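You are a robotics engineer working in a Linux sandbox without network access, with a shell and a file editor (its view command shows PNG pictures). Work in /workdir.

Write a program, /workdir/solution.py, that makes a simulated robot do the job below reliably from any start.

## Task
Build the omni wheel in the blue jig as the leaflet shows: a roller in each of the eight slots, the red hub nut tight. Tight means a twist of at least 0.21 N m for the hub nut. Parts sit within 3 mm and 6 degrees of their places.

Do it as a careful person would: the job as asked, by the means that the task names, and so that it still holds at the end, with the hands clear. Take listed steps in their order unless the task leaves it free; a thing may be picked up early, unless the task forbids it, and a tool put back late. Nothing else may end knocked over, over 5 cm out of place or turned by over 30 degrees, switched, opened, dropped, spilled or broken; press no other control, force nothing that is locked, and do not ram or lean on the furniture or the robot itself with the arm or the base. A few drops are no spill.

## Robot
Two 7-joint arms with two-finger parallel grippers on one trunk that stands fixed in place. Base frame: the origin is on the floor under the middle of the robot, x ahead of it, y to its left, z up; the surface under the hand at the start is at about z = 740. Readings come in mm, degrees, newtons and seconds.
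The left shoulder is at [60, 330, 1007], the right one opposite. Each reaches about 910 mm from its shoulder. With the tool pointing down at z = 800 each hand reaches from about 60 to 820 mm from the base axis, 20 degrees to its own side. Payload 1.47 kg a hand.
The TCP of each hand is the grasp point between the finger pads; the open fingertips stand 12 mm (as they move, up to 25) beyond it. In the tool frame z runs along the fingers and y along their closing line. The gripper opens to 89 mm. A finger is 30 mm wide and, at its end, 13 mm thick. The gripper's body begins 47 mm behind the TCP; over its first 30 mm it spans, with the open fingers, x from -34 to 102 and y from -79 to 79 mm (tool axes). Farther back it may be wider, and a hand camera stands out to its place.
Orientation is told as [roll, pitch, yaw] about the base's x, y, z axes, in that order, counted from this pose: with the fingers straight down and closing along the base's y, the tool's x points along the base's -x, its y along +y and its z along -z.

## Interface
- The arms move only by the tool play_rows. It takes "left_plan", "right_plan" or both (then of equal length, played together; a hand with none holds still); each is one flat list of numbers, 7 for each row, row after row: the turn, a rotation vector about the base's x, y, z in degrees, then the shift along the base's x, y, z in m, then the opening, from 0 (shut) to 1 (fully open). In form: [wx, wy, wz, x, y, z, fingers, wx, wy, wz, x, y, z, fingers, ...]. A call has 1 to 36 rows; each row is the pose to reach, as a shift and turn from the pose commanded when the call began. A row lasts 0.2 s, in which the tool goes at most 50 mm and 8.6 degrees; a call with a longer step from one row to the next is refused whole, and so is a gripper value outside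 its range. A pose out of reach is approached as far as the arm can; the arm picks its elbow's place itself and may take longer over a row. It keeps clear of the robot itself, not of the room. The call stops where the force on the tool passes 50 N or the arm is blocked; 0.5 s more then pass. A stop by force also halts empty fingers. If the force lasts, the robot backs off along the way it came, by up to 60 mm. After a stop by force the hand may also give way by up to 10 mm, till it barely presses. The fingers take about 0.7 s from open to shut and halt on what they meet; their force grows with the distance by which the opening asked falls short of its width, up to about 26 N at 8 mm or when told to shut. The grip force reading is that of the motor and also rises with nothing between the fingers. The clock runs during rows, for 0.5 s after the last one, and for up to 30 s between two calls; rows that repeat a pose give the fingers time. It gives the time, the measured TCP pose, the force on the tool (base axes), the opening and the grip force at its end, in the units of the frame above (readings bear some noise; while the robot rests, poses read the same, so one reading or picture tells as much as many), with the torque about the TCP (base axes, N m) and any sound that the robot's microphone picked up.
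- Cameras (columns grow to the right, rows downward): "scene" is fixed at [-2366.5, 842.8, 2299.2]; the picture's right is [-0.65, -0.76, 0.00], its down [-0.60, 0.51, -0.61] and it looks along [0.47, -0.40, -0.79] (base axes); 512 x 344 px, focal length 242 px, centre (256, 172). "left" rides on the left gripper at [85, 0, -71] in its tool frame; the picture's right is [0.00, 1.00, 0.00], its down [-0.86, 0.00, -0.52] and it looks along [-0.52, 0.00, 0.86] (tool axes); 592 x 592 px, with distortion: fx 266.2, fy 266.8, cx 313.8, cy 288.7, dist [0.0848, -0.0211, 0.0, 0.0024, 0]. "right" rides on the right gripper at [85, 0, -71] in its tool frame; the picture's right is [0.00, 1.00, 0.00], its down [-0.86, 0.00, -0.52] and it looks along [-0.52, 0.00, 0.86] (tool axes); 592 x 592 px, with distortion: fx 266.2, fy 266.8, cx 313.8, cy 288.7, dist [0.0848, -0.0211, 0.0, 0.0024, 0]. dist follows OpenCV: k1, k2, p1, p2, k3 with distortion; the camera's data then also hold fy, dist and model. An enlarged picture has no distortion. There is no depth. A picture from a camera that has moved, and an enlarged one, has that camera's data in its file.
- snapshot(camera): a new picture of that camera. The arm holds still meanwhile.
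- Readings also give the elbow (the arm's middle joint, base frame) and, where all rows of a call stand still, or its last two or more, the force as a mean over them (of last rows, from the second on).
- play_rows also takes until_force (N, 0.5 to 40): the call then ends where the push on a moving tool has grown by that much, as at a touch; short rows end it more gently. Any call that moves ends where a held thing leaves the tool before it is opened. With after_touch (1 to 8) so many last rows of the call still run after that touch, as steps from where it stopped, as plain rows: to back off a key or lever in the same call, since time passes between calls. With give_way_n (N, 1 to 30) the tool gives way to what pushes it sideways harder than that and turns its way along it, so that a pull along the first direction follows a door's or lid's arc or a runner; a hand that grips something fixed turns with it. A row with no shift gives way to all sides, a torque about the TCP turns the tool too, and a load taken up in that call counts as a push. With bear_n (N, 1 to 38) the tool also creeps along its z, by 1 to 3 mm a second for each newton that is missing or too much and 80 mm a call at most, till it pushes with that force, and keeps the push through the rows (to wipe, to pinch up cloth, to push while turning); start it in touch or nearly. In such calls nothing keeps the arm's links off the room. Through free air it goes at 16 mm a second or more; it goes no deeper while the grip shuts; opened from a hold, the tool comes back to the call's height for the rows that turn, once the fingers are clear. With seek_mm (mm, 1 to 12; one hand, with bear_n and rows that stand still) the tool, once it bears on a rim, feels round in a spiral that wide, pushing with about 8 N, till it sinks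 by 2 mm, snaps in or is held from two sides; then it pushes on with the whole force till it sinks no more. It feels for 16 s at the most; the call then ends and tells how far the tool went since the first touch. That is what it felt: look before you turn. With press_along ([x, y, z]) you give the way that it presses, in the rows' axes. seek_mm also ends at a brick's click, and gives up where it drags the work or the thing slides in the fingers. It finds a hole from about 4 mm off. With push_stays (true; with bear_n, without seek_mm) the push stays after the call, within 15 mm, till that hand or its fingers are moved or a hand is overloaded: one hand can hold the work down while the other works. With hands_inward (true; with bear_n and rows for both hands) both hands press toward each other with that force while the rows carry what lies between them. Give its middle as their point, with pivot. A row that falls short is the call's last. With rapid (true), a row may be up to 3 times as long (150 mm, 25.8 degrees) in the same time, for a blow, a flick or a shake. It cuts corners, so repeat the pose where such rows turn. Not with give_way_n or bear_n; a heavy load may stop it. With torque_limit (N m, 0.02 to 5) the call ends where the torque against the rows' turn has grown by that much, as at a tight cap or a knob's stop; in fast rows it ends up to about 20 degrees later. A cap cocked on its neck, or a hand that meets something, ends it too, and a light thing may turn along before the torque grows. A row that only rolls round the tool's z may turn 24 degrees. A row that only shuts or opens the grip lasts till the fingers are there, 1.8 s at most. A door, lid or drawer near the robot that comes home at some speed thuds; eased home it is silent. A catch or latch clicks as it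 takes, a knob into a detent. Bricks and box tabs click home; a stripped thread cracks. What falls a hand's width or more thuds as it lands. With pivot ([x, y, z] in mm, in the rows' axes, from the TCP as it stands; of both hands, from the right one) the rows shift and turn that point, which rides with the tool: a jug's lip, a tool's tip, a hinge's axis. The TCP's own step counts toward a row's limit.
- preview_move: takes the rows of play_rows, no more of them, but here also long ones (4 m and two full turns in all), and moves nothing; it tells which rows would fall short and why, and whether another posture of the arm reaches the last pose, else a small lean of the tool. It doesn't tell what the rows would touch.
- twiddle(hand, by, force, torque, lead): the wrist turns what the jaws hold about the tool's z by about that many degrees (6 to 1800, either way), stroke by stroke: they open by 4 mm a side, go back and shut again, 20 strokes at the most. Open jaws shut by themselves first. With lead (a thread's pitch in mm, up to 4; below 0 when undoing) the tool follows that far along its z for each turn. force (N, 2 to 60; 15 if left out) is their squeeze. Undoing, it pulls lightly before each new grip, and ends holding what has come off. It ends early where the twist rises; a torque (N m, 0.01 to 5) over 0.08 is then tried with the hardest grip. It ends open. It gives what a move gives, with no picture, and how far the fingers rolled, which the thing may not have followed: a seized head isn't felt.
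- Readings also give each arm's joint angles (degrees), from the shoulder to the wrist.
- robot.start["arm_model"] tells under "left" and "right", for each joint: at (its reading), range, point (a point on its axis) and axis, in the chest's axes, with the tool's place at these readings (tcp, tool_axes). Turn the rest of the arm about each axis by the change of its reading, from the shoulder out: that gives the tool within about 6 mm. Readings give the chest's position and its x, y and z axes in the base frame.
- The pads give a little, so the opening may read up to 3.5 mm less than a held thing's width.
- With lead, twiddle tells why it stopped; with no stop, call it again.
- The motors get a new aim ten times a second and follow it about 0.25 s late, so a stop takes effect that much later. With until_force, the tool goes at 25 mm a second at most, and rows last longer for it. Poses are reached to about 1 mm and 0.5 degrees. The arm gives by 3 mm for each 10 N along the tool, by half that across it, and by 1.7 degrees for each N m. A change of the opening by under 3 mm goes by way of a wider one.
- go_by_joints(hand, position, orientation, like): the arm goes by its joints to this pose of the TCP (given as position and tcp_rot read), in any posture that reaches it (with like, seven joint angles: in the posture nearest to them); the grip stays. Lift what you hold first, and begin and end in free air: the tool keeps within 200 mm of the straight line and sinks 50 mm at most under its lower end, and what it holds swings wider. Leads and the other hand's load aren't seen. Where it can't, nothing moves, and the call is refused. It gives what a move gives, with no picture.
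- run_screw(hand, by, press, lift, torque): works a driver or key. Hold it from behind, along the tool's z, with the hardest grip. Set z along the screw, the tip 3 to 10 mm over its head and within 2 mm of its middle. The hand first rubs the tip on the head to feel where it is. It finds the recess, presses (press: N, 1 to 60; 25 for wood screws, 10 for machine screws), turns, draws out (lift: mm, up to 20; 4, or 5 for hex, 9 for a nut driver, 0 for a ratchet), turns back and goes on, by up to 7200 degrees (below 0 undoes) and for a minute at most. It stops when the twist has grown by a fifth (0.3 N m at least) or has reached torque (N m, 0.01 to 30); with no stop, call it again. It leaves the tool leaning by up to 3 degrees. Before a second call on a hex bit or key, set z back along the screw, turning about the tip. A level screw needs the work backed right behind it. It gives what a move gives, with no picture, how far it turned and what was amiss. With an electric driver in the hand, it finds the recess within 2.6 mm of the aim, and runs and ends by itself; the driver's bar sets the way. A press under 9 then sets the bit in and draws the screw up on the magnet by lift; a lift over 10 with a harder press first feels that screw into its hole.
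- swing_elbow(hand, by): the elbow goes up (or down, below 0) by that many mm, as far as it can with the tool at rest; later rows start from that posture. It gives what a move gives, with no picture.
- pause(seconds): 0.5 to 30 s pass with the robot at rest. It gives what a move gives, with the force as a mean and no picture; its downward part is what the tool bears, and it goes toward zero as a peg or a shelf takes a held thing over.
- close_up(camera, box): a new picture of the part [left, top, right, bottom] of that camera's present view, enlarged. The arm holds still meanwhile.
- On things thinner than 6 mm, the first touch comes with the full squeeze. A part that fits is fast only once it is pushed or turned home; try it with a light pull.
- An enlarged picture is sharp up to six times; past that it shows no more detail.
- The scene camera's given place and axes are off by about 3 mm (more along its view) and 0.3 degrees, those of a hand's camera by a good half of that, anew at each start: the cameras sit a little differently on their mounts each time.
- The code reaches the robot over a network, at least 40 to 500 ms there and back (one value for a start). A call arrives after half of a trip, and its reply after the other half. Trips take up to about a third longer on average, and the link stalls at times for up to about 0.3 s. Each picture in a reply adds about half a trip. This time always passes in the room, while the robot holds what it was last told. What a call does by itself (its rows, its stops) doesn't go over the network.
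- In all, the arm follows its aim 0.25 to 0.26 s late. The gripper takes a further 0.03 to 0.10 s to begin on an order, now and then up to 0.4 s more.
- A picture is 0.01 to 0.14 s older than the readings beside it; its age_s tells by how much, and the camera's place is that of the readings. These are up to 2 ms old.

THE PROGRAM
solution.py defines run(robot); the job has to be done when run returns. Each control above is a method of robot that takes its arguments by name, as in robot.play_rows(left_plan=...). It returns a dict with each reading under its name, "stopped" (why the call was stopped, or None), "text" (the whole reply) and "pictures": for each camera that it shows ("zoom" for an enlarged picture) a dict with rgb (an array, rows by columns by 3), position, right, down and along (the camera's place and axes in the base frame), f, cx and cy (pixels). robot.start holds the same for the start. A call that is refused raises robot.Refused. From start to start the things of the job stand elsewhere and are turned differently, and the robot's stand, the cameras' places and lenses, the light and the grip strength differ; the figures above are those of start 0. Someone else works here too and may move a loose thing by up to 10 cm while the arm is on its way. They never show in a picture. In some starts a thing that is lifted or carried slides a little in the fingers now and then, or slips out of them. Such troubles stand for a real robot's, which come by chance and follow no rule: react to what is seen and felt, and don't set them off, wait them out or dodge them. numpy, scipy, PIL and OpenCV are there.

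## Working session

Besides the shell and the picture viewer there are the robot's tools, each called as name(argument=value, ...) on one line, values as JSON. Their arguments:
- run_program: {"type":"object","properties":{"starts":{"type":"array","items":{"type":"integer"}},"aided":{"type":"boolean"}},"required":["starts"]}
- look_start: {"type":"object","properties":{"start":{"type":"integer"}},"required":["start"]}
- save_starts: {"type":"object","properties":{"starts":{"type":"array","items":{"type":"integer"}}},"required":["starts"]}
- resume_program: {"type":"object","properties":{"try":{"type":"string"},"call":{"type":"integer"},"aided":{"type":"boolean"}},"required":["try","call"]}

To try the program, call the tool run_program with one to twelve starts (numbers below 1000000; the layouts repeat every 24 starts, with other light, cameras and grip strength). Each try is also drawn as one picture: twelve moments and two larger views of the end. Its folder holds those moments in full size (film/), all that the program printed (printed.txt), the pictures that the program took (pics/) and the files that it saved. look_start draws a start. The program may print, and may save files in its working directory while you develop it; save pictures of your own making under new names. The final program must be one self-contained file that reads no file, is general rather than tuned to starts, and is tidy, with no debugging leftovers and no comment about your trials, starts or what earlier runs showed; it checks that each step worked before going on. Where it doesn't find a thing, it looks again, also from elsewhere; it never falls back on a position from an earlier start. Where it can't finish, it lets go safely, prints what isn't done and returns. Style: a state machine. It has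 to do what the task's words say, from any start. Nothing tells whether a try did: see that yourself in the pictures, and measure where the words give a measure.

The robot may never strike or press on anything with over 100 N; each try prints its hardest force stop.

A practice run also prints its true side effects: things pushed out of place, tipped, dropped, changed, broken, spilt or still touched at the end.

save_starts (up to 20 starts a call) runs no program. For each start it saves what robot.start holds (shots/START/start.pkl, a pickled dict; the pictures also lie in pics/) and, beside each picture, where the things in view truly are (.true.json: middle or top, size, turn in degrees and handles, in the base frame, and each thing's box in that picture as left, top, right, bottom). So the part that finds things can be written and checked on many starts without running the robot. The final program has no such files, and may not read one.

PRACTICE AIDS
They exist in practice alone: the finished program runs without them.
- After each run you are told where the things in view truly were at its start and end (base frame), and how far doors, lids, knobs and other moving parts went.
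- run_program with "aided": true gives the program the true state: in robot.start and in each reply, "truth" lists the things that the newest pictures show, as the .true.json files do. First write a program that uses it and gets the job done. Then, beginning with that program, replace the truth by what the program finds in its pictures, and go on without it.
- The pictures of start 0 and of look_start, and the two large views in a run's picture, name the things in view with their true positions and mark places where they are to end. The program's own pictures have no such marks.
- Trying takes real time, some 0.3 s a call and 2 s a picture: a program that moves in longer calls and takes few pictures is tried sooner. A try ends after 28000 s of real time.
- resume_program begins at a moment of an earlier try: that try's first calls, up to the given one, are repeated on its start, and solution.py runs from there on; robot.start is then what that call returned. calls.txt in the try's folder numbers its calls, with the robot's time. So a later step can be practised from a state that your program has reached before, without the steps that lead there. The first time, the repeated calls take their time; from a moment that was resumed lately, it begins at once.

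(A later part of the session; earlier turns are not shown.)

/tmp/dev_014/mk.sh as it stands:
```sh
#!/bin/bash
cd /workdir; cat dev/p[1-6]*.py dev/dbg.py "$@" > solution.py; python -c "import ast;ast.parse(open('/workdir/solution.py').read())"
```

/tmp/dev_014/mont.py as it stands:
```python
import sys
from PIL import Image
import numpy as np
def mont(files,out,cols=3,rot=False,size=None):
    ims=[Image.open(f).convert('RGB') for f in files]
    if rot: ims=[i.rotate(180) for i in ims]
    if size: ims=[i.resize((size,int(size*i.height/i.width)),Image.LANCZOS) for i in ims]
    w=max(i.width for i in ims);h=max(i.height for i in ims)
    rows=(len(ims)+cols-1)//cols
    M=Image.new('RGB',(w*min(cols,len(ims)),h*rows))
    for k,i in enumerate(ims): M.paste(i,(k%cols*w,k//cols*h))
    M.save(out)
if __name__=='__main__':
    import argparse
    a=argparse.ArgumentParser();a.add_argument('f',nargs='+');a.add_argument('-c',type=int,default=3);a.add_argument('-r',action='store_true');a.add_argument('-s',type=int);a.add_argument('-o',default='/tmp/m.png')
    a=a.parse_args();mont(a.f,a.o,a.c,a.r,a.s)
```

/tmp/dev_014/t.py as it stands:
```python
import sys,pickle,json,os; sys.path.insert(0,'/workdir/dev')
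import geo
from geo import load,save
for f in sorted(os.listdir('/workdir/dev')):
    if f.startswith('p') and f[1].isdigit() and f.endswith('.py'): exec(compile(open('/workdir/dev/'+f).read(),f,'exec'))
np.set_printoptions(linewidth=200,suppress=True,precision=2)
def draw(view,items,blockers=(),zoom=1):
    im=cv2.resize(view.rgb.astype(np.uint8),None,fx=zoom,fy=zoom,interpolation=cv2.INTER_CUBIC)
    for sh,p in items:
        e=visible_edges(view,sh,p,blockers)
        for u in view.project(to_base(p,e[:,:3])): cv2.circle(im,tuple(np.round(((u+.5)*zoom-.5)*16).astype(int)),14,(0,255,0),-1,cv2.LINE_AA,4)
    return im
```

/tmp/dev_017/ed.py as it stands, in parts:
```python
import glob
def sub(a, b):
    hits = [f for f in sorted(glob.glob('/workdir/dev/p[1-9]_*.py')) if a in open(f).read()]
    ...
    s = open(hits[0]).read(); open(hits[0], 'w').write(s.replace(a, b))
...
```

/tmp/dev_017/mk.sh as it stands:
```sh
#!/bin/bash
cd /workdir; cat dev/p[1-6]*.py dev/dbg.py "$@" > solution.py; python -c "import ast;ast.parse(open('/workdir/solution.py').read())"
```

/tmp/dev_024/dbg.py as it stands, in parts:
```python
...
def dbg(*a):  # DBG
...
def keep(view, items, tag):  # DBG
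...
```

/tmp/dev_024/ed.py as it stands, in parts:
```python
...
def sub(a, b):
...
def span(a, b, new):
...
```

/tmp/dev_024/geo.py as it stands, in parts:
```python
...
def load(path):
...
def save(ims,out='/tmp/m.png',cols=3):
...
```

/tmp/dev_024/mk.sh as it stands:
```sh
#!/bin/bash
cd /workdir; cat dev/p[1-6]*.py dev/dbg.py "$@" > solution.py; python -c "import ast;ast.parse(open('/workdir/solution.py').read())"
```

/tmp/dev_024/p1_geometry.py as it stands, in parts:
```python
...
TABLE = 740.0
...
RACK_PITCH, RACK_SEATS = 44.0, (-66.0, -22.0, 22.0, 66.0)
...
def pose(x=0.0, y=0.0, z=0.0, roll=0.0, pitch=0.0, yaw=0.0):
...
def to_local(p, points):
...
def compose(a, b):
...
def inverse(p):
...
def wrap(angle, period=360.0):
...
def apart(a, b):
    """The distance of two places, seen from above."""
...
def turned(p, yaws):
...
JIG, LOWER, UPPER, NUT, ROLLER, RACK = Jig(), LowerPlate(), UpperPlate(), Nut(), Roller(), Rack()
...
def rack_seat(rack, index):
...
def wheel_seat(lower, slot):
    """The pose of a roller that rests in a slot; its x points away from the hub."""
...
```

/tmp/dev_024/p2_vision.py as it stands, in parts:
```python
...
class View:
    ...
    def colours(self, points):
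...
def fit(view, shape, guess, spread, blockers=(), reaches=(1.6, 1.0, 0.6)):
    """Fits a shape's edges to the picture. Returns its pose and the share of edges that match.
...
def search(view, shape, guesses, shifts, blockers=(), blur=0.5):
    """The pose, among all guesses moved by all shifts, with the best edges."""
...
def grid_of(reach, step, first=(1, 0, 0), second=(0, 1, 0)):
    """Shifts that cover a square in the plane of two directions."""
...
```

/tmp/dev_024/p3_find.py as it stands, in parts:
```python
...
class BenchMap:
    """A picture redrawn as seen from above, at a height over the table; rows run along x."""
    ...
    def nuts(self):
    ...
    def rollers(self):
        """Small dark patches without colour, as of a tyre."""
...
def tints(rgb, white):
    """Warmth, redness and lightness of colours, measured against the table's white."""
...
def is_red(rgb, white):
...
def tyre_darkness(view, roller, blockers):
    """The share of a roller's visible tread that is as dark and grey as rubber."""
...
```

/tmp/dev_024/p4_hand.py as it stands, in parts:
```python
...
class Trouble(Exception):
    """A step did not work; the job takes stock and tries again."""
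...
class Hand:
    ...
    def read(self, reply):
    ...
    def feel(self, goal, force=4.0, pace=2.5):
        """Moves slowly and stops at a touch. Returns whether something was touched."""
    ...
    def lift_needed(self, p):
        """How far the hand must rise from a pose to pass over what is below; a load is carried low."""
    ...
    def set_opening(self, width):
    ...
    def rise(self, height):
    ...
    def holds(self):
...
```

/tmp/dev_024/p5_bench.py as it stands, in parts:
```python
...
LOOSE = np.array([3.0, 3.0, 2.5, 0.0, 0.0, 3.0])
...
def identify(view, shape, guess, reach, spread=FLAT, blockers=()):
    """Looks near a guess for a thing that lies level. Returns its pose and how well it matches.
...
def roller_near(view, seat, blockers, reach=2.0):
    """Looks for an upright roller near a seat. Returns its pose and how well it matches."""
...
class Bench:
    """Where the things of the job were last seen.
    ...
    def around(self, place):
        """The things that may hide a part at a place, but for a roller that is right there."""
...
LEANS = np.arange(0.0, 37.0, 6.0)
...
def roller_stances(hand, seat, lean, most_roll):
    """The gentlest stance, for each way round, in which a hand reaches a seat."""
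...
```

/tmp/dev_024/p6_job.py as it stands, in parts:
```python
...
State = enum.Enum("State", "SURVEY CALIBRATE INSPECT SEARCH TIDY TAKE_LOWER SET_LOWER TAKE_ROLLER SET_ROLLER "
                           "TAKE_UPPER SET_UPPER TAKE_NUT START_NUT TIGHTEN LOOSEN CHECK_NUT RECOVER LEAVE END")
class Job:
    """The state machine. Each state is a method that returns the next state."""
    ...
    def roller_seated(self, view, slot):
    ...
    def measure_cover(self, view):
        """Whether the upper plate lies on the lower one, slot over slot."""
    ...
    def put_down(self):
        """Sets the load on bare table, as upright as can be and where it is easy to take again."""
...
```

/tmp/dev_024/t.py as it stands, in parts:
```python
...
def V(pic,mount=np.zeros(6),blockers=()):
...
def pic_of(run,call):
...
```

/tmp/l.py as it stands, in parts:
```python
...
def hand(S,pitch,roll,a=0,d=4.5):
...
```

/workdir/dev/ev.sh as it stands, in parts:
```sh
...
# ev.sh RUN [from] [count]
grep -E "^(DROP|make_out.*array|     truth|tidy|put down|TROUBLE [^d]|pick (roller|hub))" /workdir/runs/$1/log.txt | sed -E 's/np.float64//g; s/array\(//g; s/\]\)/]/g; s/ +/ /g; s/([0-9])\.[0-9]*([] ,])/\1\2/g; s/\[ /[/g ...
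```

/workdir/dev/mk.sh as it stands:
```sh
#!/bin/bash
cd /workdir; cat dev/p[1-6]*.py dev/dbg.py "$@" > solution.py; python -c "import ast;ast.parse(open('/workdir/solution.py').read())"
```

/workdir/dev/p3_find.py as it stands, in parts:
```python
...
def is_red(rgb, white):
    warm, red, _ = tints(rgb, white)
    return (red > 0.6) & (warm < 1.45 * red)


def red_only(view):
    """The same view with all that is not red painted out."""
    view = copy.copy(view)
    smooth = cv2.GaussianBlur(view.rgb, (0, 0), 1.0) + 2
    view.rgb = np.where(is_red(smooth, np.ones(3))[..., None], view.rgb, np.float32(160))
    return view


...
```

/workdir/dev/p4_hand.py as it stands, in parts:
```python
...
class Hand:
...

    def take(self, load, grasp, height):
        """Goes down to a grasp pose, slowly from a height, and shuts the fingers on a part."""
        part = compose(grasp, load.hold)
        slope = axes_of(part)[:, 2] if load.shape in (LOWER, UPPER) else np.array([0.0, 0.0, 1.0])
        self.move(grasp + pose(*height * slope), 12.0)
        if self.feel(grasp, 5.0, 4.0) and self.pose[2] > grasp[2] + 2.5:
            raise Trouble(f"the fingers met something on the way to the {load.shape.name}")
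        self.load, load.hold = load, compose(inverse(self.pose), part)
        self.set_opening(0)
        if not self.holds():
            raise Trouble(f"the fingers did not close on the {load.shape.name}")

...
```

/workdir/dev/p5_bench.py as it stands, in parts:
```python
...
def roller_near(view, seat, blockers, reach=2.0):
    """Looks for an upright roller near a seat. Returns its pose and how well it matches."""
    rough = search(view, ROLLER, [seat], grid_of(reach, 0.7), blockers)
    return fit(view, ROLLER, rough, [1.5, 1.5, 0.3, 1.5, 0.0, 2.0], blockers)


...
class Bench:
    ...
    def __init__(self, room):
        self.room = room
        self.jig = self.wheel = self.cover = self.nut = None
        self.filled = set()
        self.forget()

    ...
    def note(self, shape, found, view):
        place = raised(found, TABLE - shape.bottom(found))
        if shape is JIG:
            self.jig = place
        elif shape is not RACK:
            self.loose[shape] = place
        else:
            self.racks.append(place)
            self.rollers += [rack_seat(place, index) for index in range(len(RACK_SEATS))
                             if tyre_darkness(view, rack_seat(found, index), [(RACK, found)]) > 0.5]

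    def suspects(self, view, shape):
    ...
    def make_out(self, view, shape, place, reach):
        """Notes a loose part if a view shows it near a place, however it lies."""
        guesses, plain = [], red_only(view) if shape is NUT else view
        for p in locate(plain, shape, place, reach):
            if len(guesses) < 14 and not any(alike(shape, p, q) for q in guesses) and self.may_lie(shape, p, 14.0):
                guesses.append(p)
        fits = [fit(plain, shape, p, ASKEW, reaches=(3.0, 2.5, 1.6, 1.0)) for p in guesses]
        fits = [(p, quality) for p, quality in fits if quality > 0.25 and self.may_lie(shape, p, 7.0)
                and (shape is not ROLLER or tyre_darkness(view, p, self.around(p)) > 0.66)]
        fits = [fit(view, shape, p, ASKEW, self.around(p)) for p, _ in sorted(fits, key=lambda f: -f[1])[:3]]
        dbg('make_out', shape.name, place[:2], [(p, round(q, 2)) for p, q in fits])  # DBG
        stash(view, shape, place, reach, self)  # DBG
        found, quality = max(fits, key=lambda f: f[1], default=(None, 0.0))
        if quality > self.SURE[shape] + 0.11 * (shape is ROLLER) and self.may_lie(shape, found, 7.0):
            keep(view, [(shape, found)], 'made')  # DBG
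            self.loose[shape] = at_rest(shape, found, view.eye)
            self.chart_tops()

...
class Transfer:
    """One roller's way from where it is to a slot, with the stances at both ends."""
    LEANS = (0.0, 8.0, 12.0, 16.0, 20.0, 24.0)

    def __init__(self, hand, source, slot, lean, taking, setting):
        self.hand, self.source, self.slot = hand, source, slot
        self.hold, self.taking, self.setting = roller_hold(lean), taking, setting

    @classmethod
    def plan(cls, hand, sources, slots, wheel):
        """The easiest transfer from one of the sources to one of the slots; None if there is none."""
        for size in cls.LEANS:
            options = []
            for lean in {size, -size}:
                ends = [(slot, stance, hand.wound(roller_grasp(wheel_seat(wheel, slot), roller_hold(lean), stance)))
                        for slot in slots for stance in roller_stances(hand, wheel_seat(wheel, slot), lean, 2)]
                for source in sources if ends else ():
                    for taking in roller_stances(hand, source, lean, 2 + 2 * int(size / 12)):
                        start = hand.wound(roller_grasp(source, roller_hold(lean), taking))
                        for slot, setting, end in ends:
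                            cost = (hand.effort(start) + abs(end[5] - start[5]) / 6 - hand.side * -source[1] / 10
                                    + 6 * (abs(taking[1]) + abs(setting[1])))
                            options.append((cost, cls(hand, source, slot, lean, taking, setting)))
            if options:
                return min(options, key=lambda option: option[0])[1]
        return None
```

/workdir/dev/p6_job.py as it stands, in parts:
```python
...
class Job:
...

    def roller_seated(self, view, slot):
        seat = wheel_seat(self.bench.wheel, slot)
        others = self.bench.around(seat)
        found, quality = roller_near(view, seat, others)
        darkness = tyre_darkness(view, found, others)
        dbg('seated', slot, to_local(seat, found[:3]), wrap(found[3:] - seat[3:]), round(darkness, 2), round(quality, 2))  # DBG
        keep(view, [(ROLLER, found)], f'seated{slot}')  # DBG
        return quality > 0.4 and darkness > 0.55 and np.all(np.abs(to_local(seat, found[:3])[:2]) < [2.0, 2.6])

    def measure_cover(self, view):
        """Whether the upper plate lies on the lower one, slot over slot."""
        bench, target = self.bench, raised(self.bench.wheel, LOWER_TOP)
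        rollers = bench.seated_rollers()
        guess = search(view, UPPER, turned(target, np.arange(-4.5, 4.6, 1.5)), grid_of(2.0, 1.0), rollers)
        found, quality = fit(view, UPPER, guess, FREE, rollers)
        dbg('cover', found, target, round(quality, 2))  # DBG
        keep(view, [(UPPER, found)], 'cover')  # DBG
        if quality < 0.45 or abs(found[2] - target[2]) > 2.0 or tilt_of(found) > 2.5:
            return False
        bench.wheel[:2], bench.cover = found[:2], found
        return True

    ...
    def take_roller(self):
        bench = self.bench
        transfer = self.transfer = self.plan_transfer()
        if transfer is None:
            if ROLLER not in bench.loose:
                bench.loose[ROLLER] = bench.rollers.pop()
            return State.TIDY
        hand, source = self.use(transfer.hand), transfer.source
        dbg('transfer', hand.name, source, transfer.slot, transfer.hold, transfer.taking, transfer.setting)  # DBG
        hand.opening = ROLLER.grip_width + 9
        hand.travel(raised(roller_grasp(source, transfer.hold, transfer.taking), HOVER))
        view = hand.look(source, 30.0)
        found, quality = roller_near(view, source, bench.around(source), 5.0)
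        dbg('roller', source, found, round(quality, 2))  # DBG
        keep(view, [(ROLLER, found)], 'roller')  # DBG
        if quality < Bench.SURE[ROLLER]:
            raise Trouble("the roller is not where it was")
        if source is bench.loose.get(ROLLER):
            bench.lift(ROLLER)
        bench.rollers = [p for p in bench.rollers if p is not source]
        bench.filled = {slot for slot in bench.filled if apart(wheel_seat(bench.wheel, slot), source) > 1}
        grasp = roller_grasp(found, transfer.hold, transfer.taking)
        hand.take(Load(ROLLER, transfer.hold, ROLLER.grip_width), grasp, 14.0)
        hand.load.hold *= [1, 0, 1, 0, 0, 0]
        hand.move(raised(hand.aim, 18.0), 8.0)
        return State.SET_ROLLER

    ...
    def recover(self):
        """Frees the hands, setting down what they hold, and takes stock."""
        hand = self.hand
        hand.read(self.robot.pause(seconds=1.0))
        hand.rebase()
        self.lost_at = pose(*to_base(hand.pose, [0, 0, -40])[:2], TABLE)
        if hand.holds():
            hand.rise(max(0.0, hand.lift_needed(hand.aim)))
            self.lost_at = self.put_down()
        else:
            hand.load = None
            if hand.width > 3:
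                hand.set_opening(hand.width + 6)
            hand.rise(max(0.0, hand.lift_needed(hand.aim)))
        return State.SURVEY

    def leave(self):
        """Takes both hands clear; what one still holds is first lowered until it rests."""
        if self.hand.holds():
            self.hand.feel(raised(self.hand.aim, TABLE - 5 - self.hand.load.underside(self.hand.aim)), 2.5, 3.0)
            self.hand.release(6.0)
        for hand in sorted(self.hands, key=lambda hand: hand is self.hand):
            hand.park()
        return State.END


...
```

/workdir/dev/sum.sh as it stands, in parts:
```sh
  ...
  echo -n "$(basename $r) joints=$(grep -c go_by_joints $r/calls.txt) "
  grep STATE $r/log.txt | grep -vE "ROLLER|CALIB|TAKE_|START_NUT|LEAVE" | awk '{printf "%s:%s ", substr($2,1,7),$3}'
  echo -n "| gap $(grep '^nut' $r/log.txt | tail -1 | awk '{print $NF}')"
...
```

```bash
cd /workdir; sed -n 176,183p runs/024_start39/calls.txt; ls runs/024_start45/k01[5-6]*scan*; python - <<'EOF'
exec(open('/workdir/dev/t.py').read())
p=pic_of('runs/024_start39',181); Image=__import__('PIL.Image').Image
Image.fromarray(p['rgb']).save('/tmp/a.png')
v=V(p); c=BenchMap(v,10.); print(c.white, c.nuts()); m=is_red(c.rgb,c.white); print(m.sum()*4,(m&c.valid).sum()*4)
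print(v.colours(np.array([[612,85,753.],[600,96,753],[622,96,753]])))
Image.fromarray(pic_of('runs/024_start45',161-2)['rgb']).save('/tmp/b.png')
EOF
python dev/mont.py /tmp/a.png /tmp/b.png -c 2 -s 700
```

```text
176 335.0 s play_rows
177 338.0 s play_rows
178 339.3 s play_rows
179 341.1 s play_rows
180 343.1 s play_rows
181 343.1 s snapshot
182 343.7 s close_up
183 374.4 s play_rows
runs/024_start45/k0157_scan.jpg
runs/024_start45/k0158_scan.jpg
runs/024_start45/k0159_scan.jpg
runs/024_start45/k0160_scan.jpg
runs/024_start45/k0161_scan.jpg
[250.75 231.29 240.81] []
28 28
[[255.   170.22 156.5 ]
 [254.25 128.25 111.38]
 [255.   174.   161.44]]
```

```bash
cd /workdir; python - <<'EOF'
exec(open('/workdir/dev/t.py').read())
from PIL import Image
Image.fromarray(pic_of('runs/024_start45',161)['rgb']).save('/tmp/b.png')
EOF
python dev/mont.py /tmp/a.png /tmp/b.png -c 2 -s 700
```

```text
(no output)
```

View /tmp/m.png

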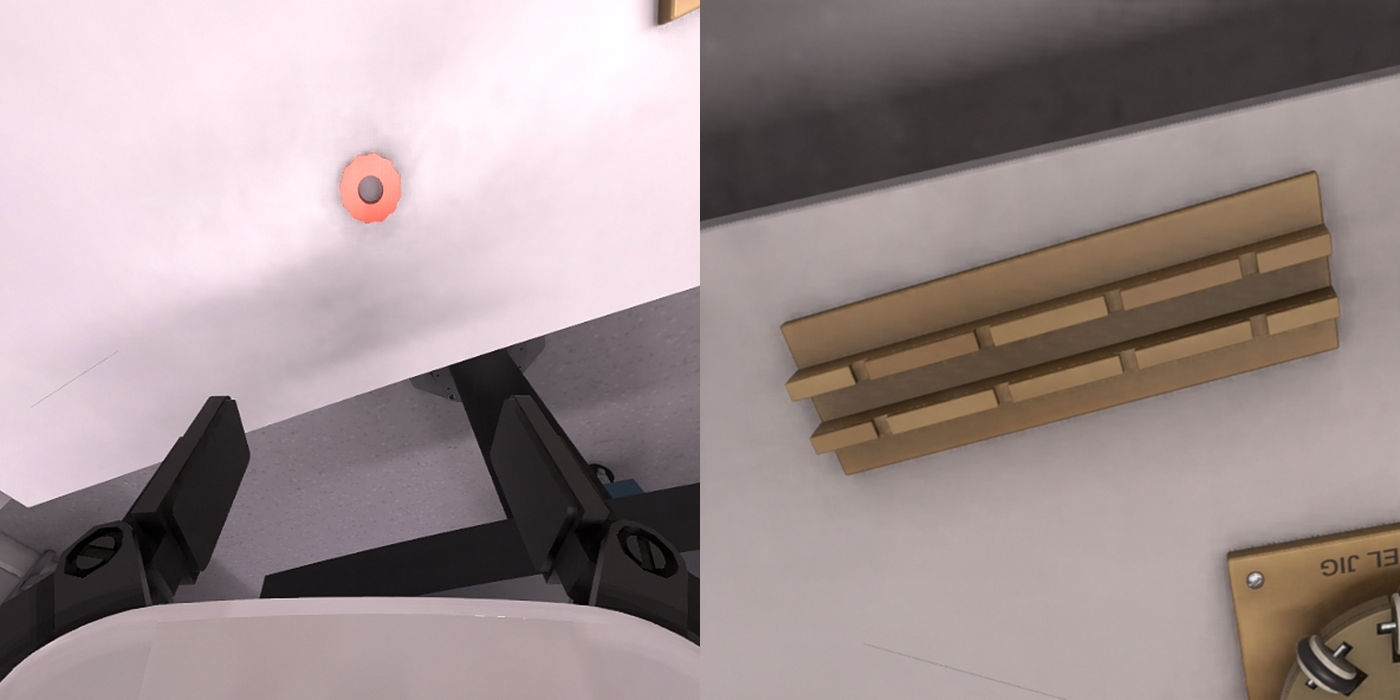

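```bash
cd /workdir; cat > /tmp/rk2.py <<'EOF'
exec(open('/workdir/dev/t.py').read())
import glob,re
from multiprocessing import Pool
def work(run):
    L=[l for l in open(run+'/log.txt') if l.startswith('scan')]
    calls=sorted(int(os.path.basename(f)[1:5]) for f in glob.glob(run+'/k*_scan.jpg'))
    out=[]; white={}
    for h in('left','right'): white[h]=BenchMap(V(load(sorted(glob.glob(f'{run}/pics/*_{h}.png'))[1])),10.).white
    for l,c in zip(L,calls):
        if ' rack ' not in l: continue
        g,f,q=[np.array([float(x) for x in s.replace(',',' ').split()]) for s in re.findall(r'\[(.*?)\]',l)]
        if not len(q) or q[0]<.47: continue
        v=V(pic_of(run,c)); v.white=white[l.split()[1]]
        f=search(v,RACK,turned(f,[-1,0,1]),grid_of(6,1.5),blur=.9)
        f=fit(v,RACK,f,LOOSE,(),(2.5,1.6,1,.6))[0]
        for k in range(4):
            s=rack_seat(f,k); r,q=roller_near(v,s,[(RACK,f)])
            out.append((run,c,k,tyre_darkness(v,s,[(RACK,f)]),tyre_darkness(v,r,[(RACK,f)]),q))
    return out
with Pool(2) as P: R=sum(P.map(work,sorted(glob.glob('runs/02[1-4]_*'))),[])
pickle.dump(R,open('/tmp/rk2.pkl','wb'))
a=np.array([r[3:] for r in R]); print(len(a))
print(np.histogram2d(a[:,0],a[:,2],bins=[np.arange(0,1.11,.1)]*2)[0].astype(int))
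EOF
time python /tmp/rk2.py
```

```text
708
[[ 1 42 62  3  1  0  0  0  0  0  0]
 [ 0  3  0  0  0  0  0  0  0  0  0]
 [ 0  2  0  0  0  0  0  0  0  0  0]
 [ 0  0  0  0  0  0  0  0  0  0  0]
 [ 0  3  4  0  0  0  0  0  0  0  0]
 [ 0  0  0  0  0  0  0  0  0  0  0]
 [ 0  1  0  0  0  3  3  1  4  0  0]
 [ 0  1  0  1 11 53 40 34 35  0  0]
 [ 0  1  1  1 13 74 97 65 31  1  0]
 [ 0  0  0  0  1 16 32 36 12  0  0]
 [ 0  0  0  0  0  5  3  8  3  0  0]]
real	1m55.588s
user	3m5.734s
sys	0m4.885s
```

```bash
cd /workdir; python - <<'EOF'
import pickle
for r in pickle.load(open('/tmp/rk2.pkl','rb')):
    if (r[3]>.35 and r[5]<.42) or (r[3]<.35 and r[5]>.3): print(r[0][5:],r[1],r[2],*[round(x,2) for x in r[3:]])
import sys; sys.path.insert(0,'dev')
from ed import *
# colours
sub('''    warm, red, _ = tints(rgb, white)
    return (red > 0.6) & (warm < 1.45 * red)
''','''    """Where a picture is overexposed, red turns pale."""
    warm, red, _ = tints(rgb, white)
    return (red > np.where(rgb[..., 0] > 245, 0.22, 0.6)) & (warm < 1.45 * red + 0.05)
''')
sub("is_red(smooth, np.ones(3))","is_red(smooth, view.white)")
# rack seats
sub('''            self.rollers += [rack_seat(place, index) for index in range(len(RACK_SEATS))
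                             if tyre_darkness(view, rack_seat(found, index), [(RACK, found)]) > 0.5]
''','''            for index in range(len(RACK_SEATS)):
                seat, rails = rack_seat(found, index), [(RACK, found)]
                if (all(apart(seat, p) > 10 for p in self.empty_seats) and tyre_darkness(view, seat, rails) > 0.5
                        and roller_near(view, seat, rails)[1] > 0.3):
                    self.rollers.append(rack_seat(place, index))
''')
sub("        self.filled = set()\n","        self.filled, self.empty_seats = set(), []\n")
sub('''        if quality < Bench.SURE[ROLLER]:
            raise Trouble("the roller is not where it was")
''','''        if quality < Bench.SURE[ROLLER]:
            bench.empty_seats.append(source)
            raise Trouble("the roller is not where it was")
''')
# level hypothesis
sub('''        found, quality = max(fits, key=lambda f: f[1], default=(None, 0.0))
        if quality > self.SURE[shape] + 0.11''','''        found, quality = max(fits, key=lambda f: f[1], default=(None, 0.0))
        if fits and shape is not ROLLER:
            level = identify(view, shape, pose(*found[:2], TABLE), 8.0, LOOSE, self.around(found))
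            found, quality = level if level[1] > quality - 0.08 else (found, quality)
        if quality > self.SURE[shape] + 0.11''')
sub('''        """Notes a loose part if a view shows it near a place, however it lies."""
''','''        """Notes a loose part if a view shows it near a place, however it lies; in doubt it lies level."""
''')
# grips
sub('''    def take(self, load, grasp, height):''','''    def grips_something(self):
        return self.load is not None and self.width > 1.0

    def take(self, load, grasp, height):''')
sub('''        self.load, load.hold = load, compose(inverse(self.pose), part)
        self.set_opening(0)
        if not self.holds():
            raise''','''        if 0.7 < self.pose[2] - grasp[2] < 2.5:
            self.feel(grasp, 5.0, 4.0)
        self.load, load.hold, opening = load, compose(inverse(self.pose), part), self.opening
        self.set_opening(0)
        if not self.holds():
            self.load = None
            self.set_opening(opening)
            raise''')
sub('''        if hand.holds():
            hand.rise(max(0.0, hand.lift_needed(hand.aim)))
            self.lost_at = self.put_down()
        else:
            hand.load = None
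            if hand.width > 3:
                hand.set_opening(hand.width + 6)
''','''        if hand.grips_something():
            hand.rise(max(0.0, hand.lift_needed(hand.aim)))
            self.lost_at = self.put_down()
        else:
            hand.load = None
            if hand.opening < hand.width - 3:
                hand.set_opening(hand.width + 6)
''')
sub("        if self.hand.holds():\n            self.hand.feel(","        if self.hand.grips_something():\n            self.hand.feel(")
# stances
sub('''    LEANS = (0.0, 8.0, 12.0, 16.0, 20.0, 24.0)

    def __init__(self, hand, source''','''    LIMITS = ((0, 2), (8, 2), (12, 4), (16, 4), (12, 6), (16, 6), (20, 6), (24, 6))

    def __init__(self, hand, source''')
sub('''    """One roller's way from where it is to a slot, with the stances at both ends."""
''','''    """One roller's way from where it is to a slot, with the stances at both ends.

    The limits of the hand's lean and roll are widened step by step; the more lean, the shallower the grip.
    """
''')
sub("        for size in cls.LEANS:\n","        for size, most_roll in cls.LIMITS:\n")
sub("roller_stances(hand, source, lean, 2 + 2 * int(size / 12))","roller_stances(hand, source, lean, most_roll)")
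EOF
grep -h "^transfer" runs/02[2-4]*/log.txt | sed 's/np.float64//g' | python -c "
import sys,re,collections
c=collections.Counter()
for l in sys.stdin:
    h=[float(x) for x in re.findall(r'\[(.*?)\]',l)[1].split()]
    t=[float(x) for x in re.findall(r'-?\d+\.\d+',l.split(']')[-1])]
    c[(h[2],abs(t[1]),abs(t[2]),abs(t[5]))]+=1
for k in sorted(c): print(k,c[k])
"
```

```text
021_start0 63 0 0.47 0.95 0.22
021_start0 109 0 0.47 1.0 0.23
021_start0 176 0 0.47 0.95 0.22
021_start0 219 0 0.42 1.0 0.21
021_start12 372 0 0.0 0.0 0.31
021_start12 969 0 0.0 0.0 0.3
021_start12 1093 0 0.0 0.0 0.31
021_start7 52 0 0.88 0.92 0.22
021_start7 183 2 0.0 0.0 0.43
023_start34 12 0 0.83 0.86 0.38
024_start36 6 1 0.74 0.74 0.39
024_start45 161 0 0.84 0.74 0.17
024_start45 161 1 0.42 0.32 0.17
024_start45 178 0 0.79 0.84 0.18
024_start45 195 0 0.68 0.58 0.16
024_start45 195 1 0.42 0.26 0.19
024_start45 212 0 0.42 0.68 0.14
024_start47 11 3 0.84 0.84 0.41
(-32.43, 6.0, 8.0, 12.0) 1
(-32.43, 6.0, 12.0, 8.0) 1
(-31.75, 0.0, 0.0, 20.0) 1
(-31.11, 0.0, 0.0, 16.0) 15
(-31.11, 0.0, 12.0, 16.0) 1
(-31.11, 4.0, 16.0, 16.0) 1
(-30.53, 0.0, 8.0, 12.0) 1
(-30.53, 0.0, 12.0, 0.0) 1
(-30.53, 2.0, 12.0, 0.0) 3
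(-30.53, 4.0, 12.0, 0.0) 1
(-29.98, 0.0, 0.0, 4.0) 7
(-29.98, 0.0, 0.0, 8.0) 16
(-29.98, 0.0, 8.0, 0.0) 2
(-29.98, 0.0, 8.0, 8.0) 4
(-29.98, 2.0, 0.0, 0.0) 1
(-29.98, 2.0, 8.0, 0.0) 2
(-29.98, 2.0, 8.0, 8.0) 1
(-28.95, 0.0, 0.0, 0.0) 186
(-28.95, 2.0, 0.0, 0.0) 8
```

```bash
cd /workdir; for k in roller "pick lower" "pick upper" "pick hub" "load roller" "load lower" "load upper" "load hub" wheel cover nut calibrate; do echo -n "$k: "; grep -h "^$k " runs/02[2-4]*/log.txt | awk -v k="$k" '{print (k=="nut")?$(NF-2):$NF}' | sort -n | awk '{a[NR]=$1} END{printf "n=%d lowest:", NR; for(i=1;i<=8;i++) printf " %.2f", a[i]; printf " median %.2f\n", a[int(NR/2)]}'; done; grep -h "^scan" runs/02[2-4]*/log.txt | grep -v rack | python -c "
import sys,re,collections
c=collections.defaultdict(list)
for l in sys.stdin:
    q=[float(x) for x in re.findall(r'\[(.*?)\]',l)[2].replace(',',' ').split()]
    c[l.split()[2]].append(max(q,default=0))
for k in c: print(k,len(c[k]),[q for q in sorted(c[k]) if .25<q<.75])
"
```

```text
roller: n=253 lowest: 0.18 0.22 0.28 0.65 0.66 0.67 0.67 0.68 median 0.96
pick lower: n=33 lowest: 0.08 0.10 0.86 0.86 0.86 0.86 0.86 0.86 median 0.88
pick upper: n=31 lowest: 0.75 0.80 0.80 0.83 0.84 0.84 0.84 0.85 median 0.88
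pick hub: n=57 lowest: 0.91 0.92 0.92 0.93 0.93 0.93 0.93 0.93 median 0.94
load roller: n=256 lowest: 0.61 0.77 0.79 0.81 0.81 0.83 0.83 0.84 median 0.93
load lower: n=51 lowest: 0.77 0.77 0.78 0.78 0.79 0.80 0.80 0.81 median 0.84
load upper: n=31 lowest: 0.79 0.79 0.81 0.81 0.81 0.82 0.82 0.83 median 0.86
load hub: n=58 lowest: 0.92 0.92 0.92 0.93 0.93 0.93 0.94 0.94 median 0.96
wheel: n=567 lowest: 0.53 0.54 0.57 0.61 0.61 0.61 0.62 0.62 median 0.87
cover: n=31 lowest: 0.79 0.80 0.81 0.81 0.82 0.82 0.82 0.82 median 0.84
nut: n=121 lowest: 0.89 0.91 0.92 0.92 0.92 0.92 0.92 0.92 median 0.95
calibrate: n=60 lowest: 0.98 0.98 0.98 0.98 0.98 0.98 0.98 0.99 median 1.00
jig 30 []
upper 45 [0.65, 0.72, 0.74]
lower 34 [0.67]
hub 63 []
```

```bash
cd /workdir; python - <<'EOF'
import sys; sys.path.insert(0,'dev')
from ed import *
sub('''    """Looks for an upright roller near a seat. Returns its pose and how well it matches."""
    rough = search(view, ROLLER, [seat], grid_of(reach, 0.7), blockers)
    return fit(view, ROLLER, rough, [1.5, 1.5, 0.3, 1.5, 0.0, 2.0], blockers)
''','''    """Looks for an upright roller with a dark tyre near a seat. Returns its pose and how well it matches."""
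    rough = search(view, ROLLER, [seat], grid_of(reach, 0.7), blockers)
    found, quality = fit(view, ROLLER, rough, [1.5, 1.5, 0.3, 1.5, 0.0, 2.0], blockers)
    dbg('   dark', round(tyre_darkness(view, found, blockers), 2), round(quality, 2))  # DBG
    return found, quality * (tyre_darkness(view, found, blockers) > 0.5)
''')
sub('''                seat, rails = rack_seat(found, index), [(RACK, found)]
                if (all(apart(seat, p) > 10 for p in self.empty_seats) and tyre_darkness(view, seat, rails) > 0.5
                        and roller_near(view, seat, rails)[1] > 0.3):
''','''                seat, rails = rack_seat(found, index), [(RACK, found)]
                if all(apart(seat, p) > 10 for p in self.empty_seats) and roller_near(view, seat, rails)[1] > 0.3:
''')
span("    def roller_seated(self, view, slot):","    def measure_cover(self, view):",'''    def roller_seated(self, view, slot):
        seat = wheel_seat(self.bench.wheel, slot)
        found, quality = roller_near(view, seat, self.bench.around(seat))
        dbg('seated', slot, to_local(seat, found[:3]), wrap(found[3:] - seat[3:]), 1, round(quality, 2))  # DBG
        keep(view, [(ROLLER, found)], f'seated{slot}')  # DBG
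        return quality > 0.4 and np.all(np.abs(to_local(seat, found[:3])[:2]) < [2.0, 2.6])

''')
sub('''        if quality < Bench.SURE[ROLLER]:
            bench.empty''','''        if quality < 0.45:
            bench.empty''')
EOF
cat > /tmp/l.py <<'EOF'

_check = Job.check_nut
_once = [1]
def check_nut(self):
    if _once and _once.pop():
        return State.LOOSEN
    return _check(self)
Job.check_nut = check_nut
EOF
dev/mk.sh /tmp/l.py; python - <<'EOF'
import pickle,numpy as np
R=pickle.load(open('/tmp/rk2.pkl','rb'))
print([(round(r[3],2),round(r[4],2),round(r[5],2)) for r in R if r[5]>.3 and (r[4]>.5)!=(r[3]>.5)], min(r[4] for r in R if r[5]>.35 and r[3]>.5))
EOF
```

```text
[] 0.6
```

run_program(starts=[40,41], aided=true)

```text
start 40: the program ran to its end; ended at 1194 s after 297 calls; force stops 0; side effects: none; picture: runs/025_start40/film.png
truly, at the start (base frame, mm): lower spoke plate middle [802.0, -38.0, 766.0], turned -133.0 degrees; upper spoke plate middle [616.0, 215.0, 748.0], turned -22.0 degrees; wheel roller middle [631.0, -158.0, 761.0], turned -7.0 degrees; wheel roller middle [626.0, -201.0, 761.0], turned -7.0 degrees; wheel roller middle [620.0, -245.0, 761.0], turned -7.0 degrees; wheel roller middle [615.0, -289.0, 761.0], turned -7.0 degrees; wheel roller middle [724.0, -183.0, 761.0], turned 5.0 degrees; wheel roller middle [728.0, -227.0, 761.0], turned 5.0 degrees; wheel roller middle [732.0, -271.0, 761.0], turned 5.0 degrees; wheel roller middle [736.0, -315.0, 761.0], turned 5.0 degrees; hub nut middle [602.0, 340.0, 746.0], turned -9.0 degrees; roller rack middle [623.0, -224.0, 751.0], turned -97.0 degrees; roller rack middle [730.0, -249.0, 751.0], turned -85.0 degrees
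truly, at the end (base frame, mm): lower spoke plate middle [680.0, 0.0, 789.0], turned -92.0 degrees; upper spoke plate middle [680.0, 0.0, 794.0], turned -47.0 degrees; wheel roller middle [679.0, -42.0, 783.0], turned -2.0 degrees; wheel roller middle [650.0, -29.0, 783.0], turned -47.0 degrees; wheel roller middle [709.0, -30.0, 783.0], turned 43.0 degrees; wheel roller middle [722.0, -1.0, 783.0], turned -91.0 degrees; wheel roller middle [651.0, 30.0, 783.0], turned 43.0 degrees; wheel roller middle [638.0, 2.0, 783.0], turned 88.0 degrees; wheel roller middle [681.0, 42.0, 783.0], turned -2.0 degrees; wheel roller middle [710.0, 29.0, 783.0], turned -47.0 degrees; hub nut middle [680.0, 0.0, 808.0], turned -76.0 degrees; ball dish middle [770.0, 920.0, 749.0], turned -90.0 degrees
SET_ROLLER: the right arm did not get through: stopped in row 17 (right hand): the held thing left the tool; the commanded pose is now the measured one
LOOSEN: the hub nut had to be taken off again
The wheel is built and its nut is tight.

start 41: the program ran to its end; ended at 1056 s after 242 calls; force stops 0; side effects: none; picture: runs/025_start41/film.png
truly, at the start (base frame, mm): lower spoke plate middle [590.0, 158.0, 766.0], turned 103.0 degrees; upper spoke plate middle [802.0, 162.0, 748.0], turned 168.0 degrees; wheel roller middle [649.0, -219.0, 761.0], turned -15.0 degrees; wheel roller middle [638.0, -261.0, 761.0], turned -15.0 degrees; wheel roller middle [626.0, -304.0, 761.0], turned -15.0 degrees; wheel roller middle [615.0, -346.0, 761.0], turned -15.0 degrees; wheel roller middle [762.0, -195.0, 761.0], turned 6.0 degrees; wheel roller middle [766.0, -239.0, 761.0], turned 6.0 degrees; wheel roller middle [771.0, -282.0, 761.0], turned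 6.0 degrees; wheel roller middle [776.0, -326.0, 761.0], turned 6.0 degrees; hub nut middle [570.0, 253.0, 746.0], turned 71.0 degrees; roller rack middle [632.0, -283.0, 751.0], turned -105.0 degrees
truly, at the end (base frame, mm): lower spoke plate middle [680.0, 0.0, 789.0], turned 88.0 degrees; upper spoke plate middle [680.0, 0.0, 794.0], turned 178.0 degrees; wheel roller middle [679.0, -42.0, 783.0], turned -2.0 degrees; wheel roller middle [649.0, -28.0, 783.0], turned -47.0 degrees; wheel roller middle [638.0, 1.0, 783.0], turned -92.0 degrees; wheel roller middle [722.0, -1.0, 783.0], turned 88.0 degrees; wheel roller middle [681.0, 41.0, 783.0], turned -2.0 degrees; wheel roller middle [651.0, 30.0, 783.0], turned 43.0 degrees; wheel roller middle [709.0, -31.0, 783.0], turned 43.0 degrees; wheel roller middle [711.0, 28.0, 783.0], turned -47.0 degrees; hub nut middle [680.0, 0.0, 808.0], turned 22.0 degrees
LOOSEN: the hub nut had to be taken off again
The wheel is built and its nut is tight.
```

```bash
cd /workdir; dev/mk.sh; rm -rf /tmp/dev_026; cp -r dev /tmp/dev_026
```

```text
(no output)
```

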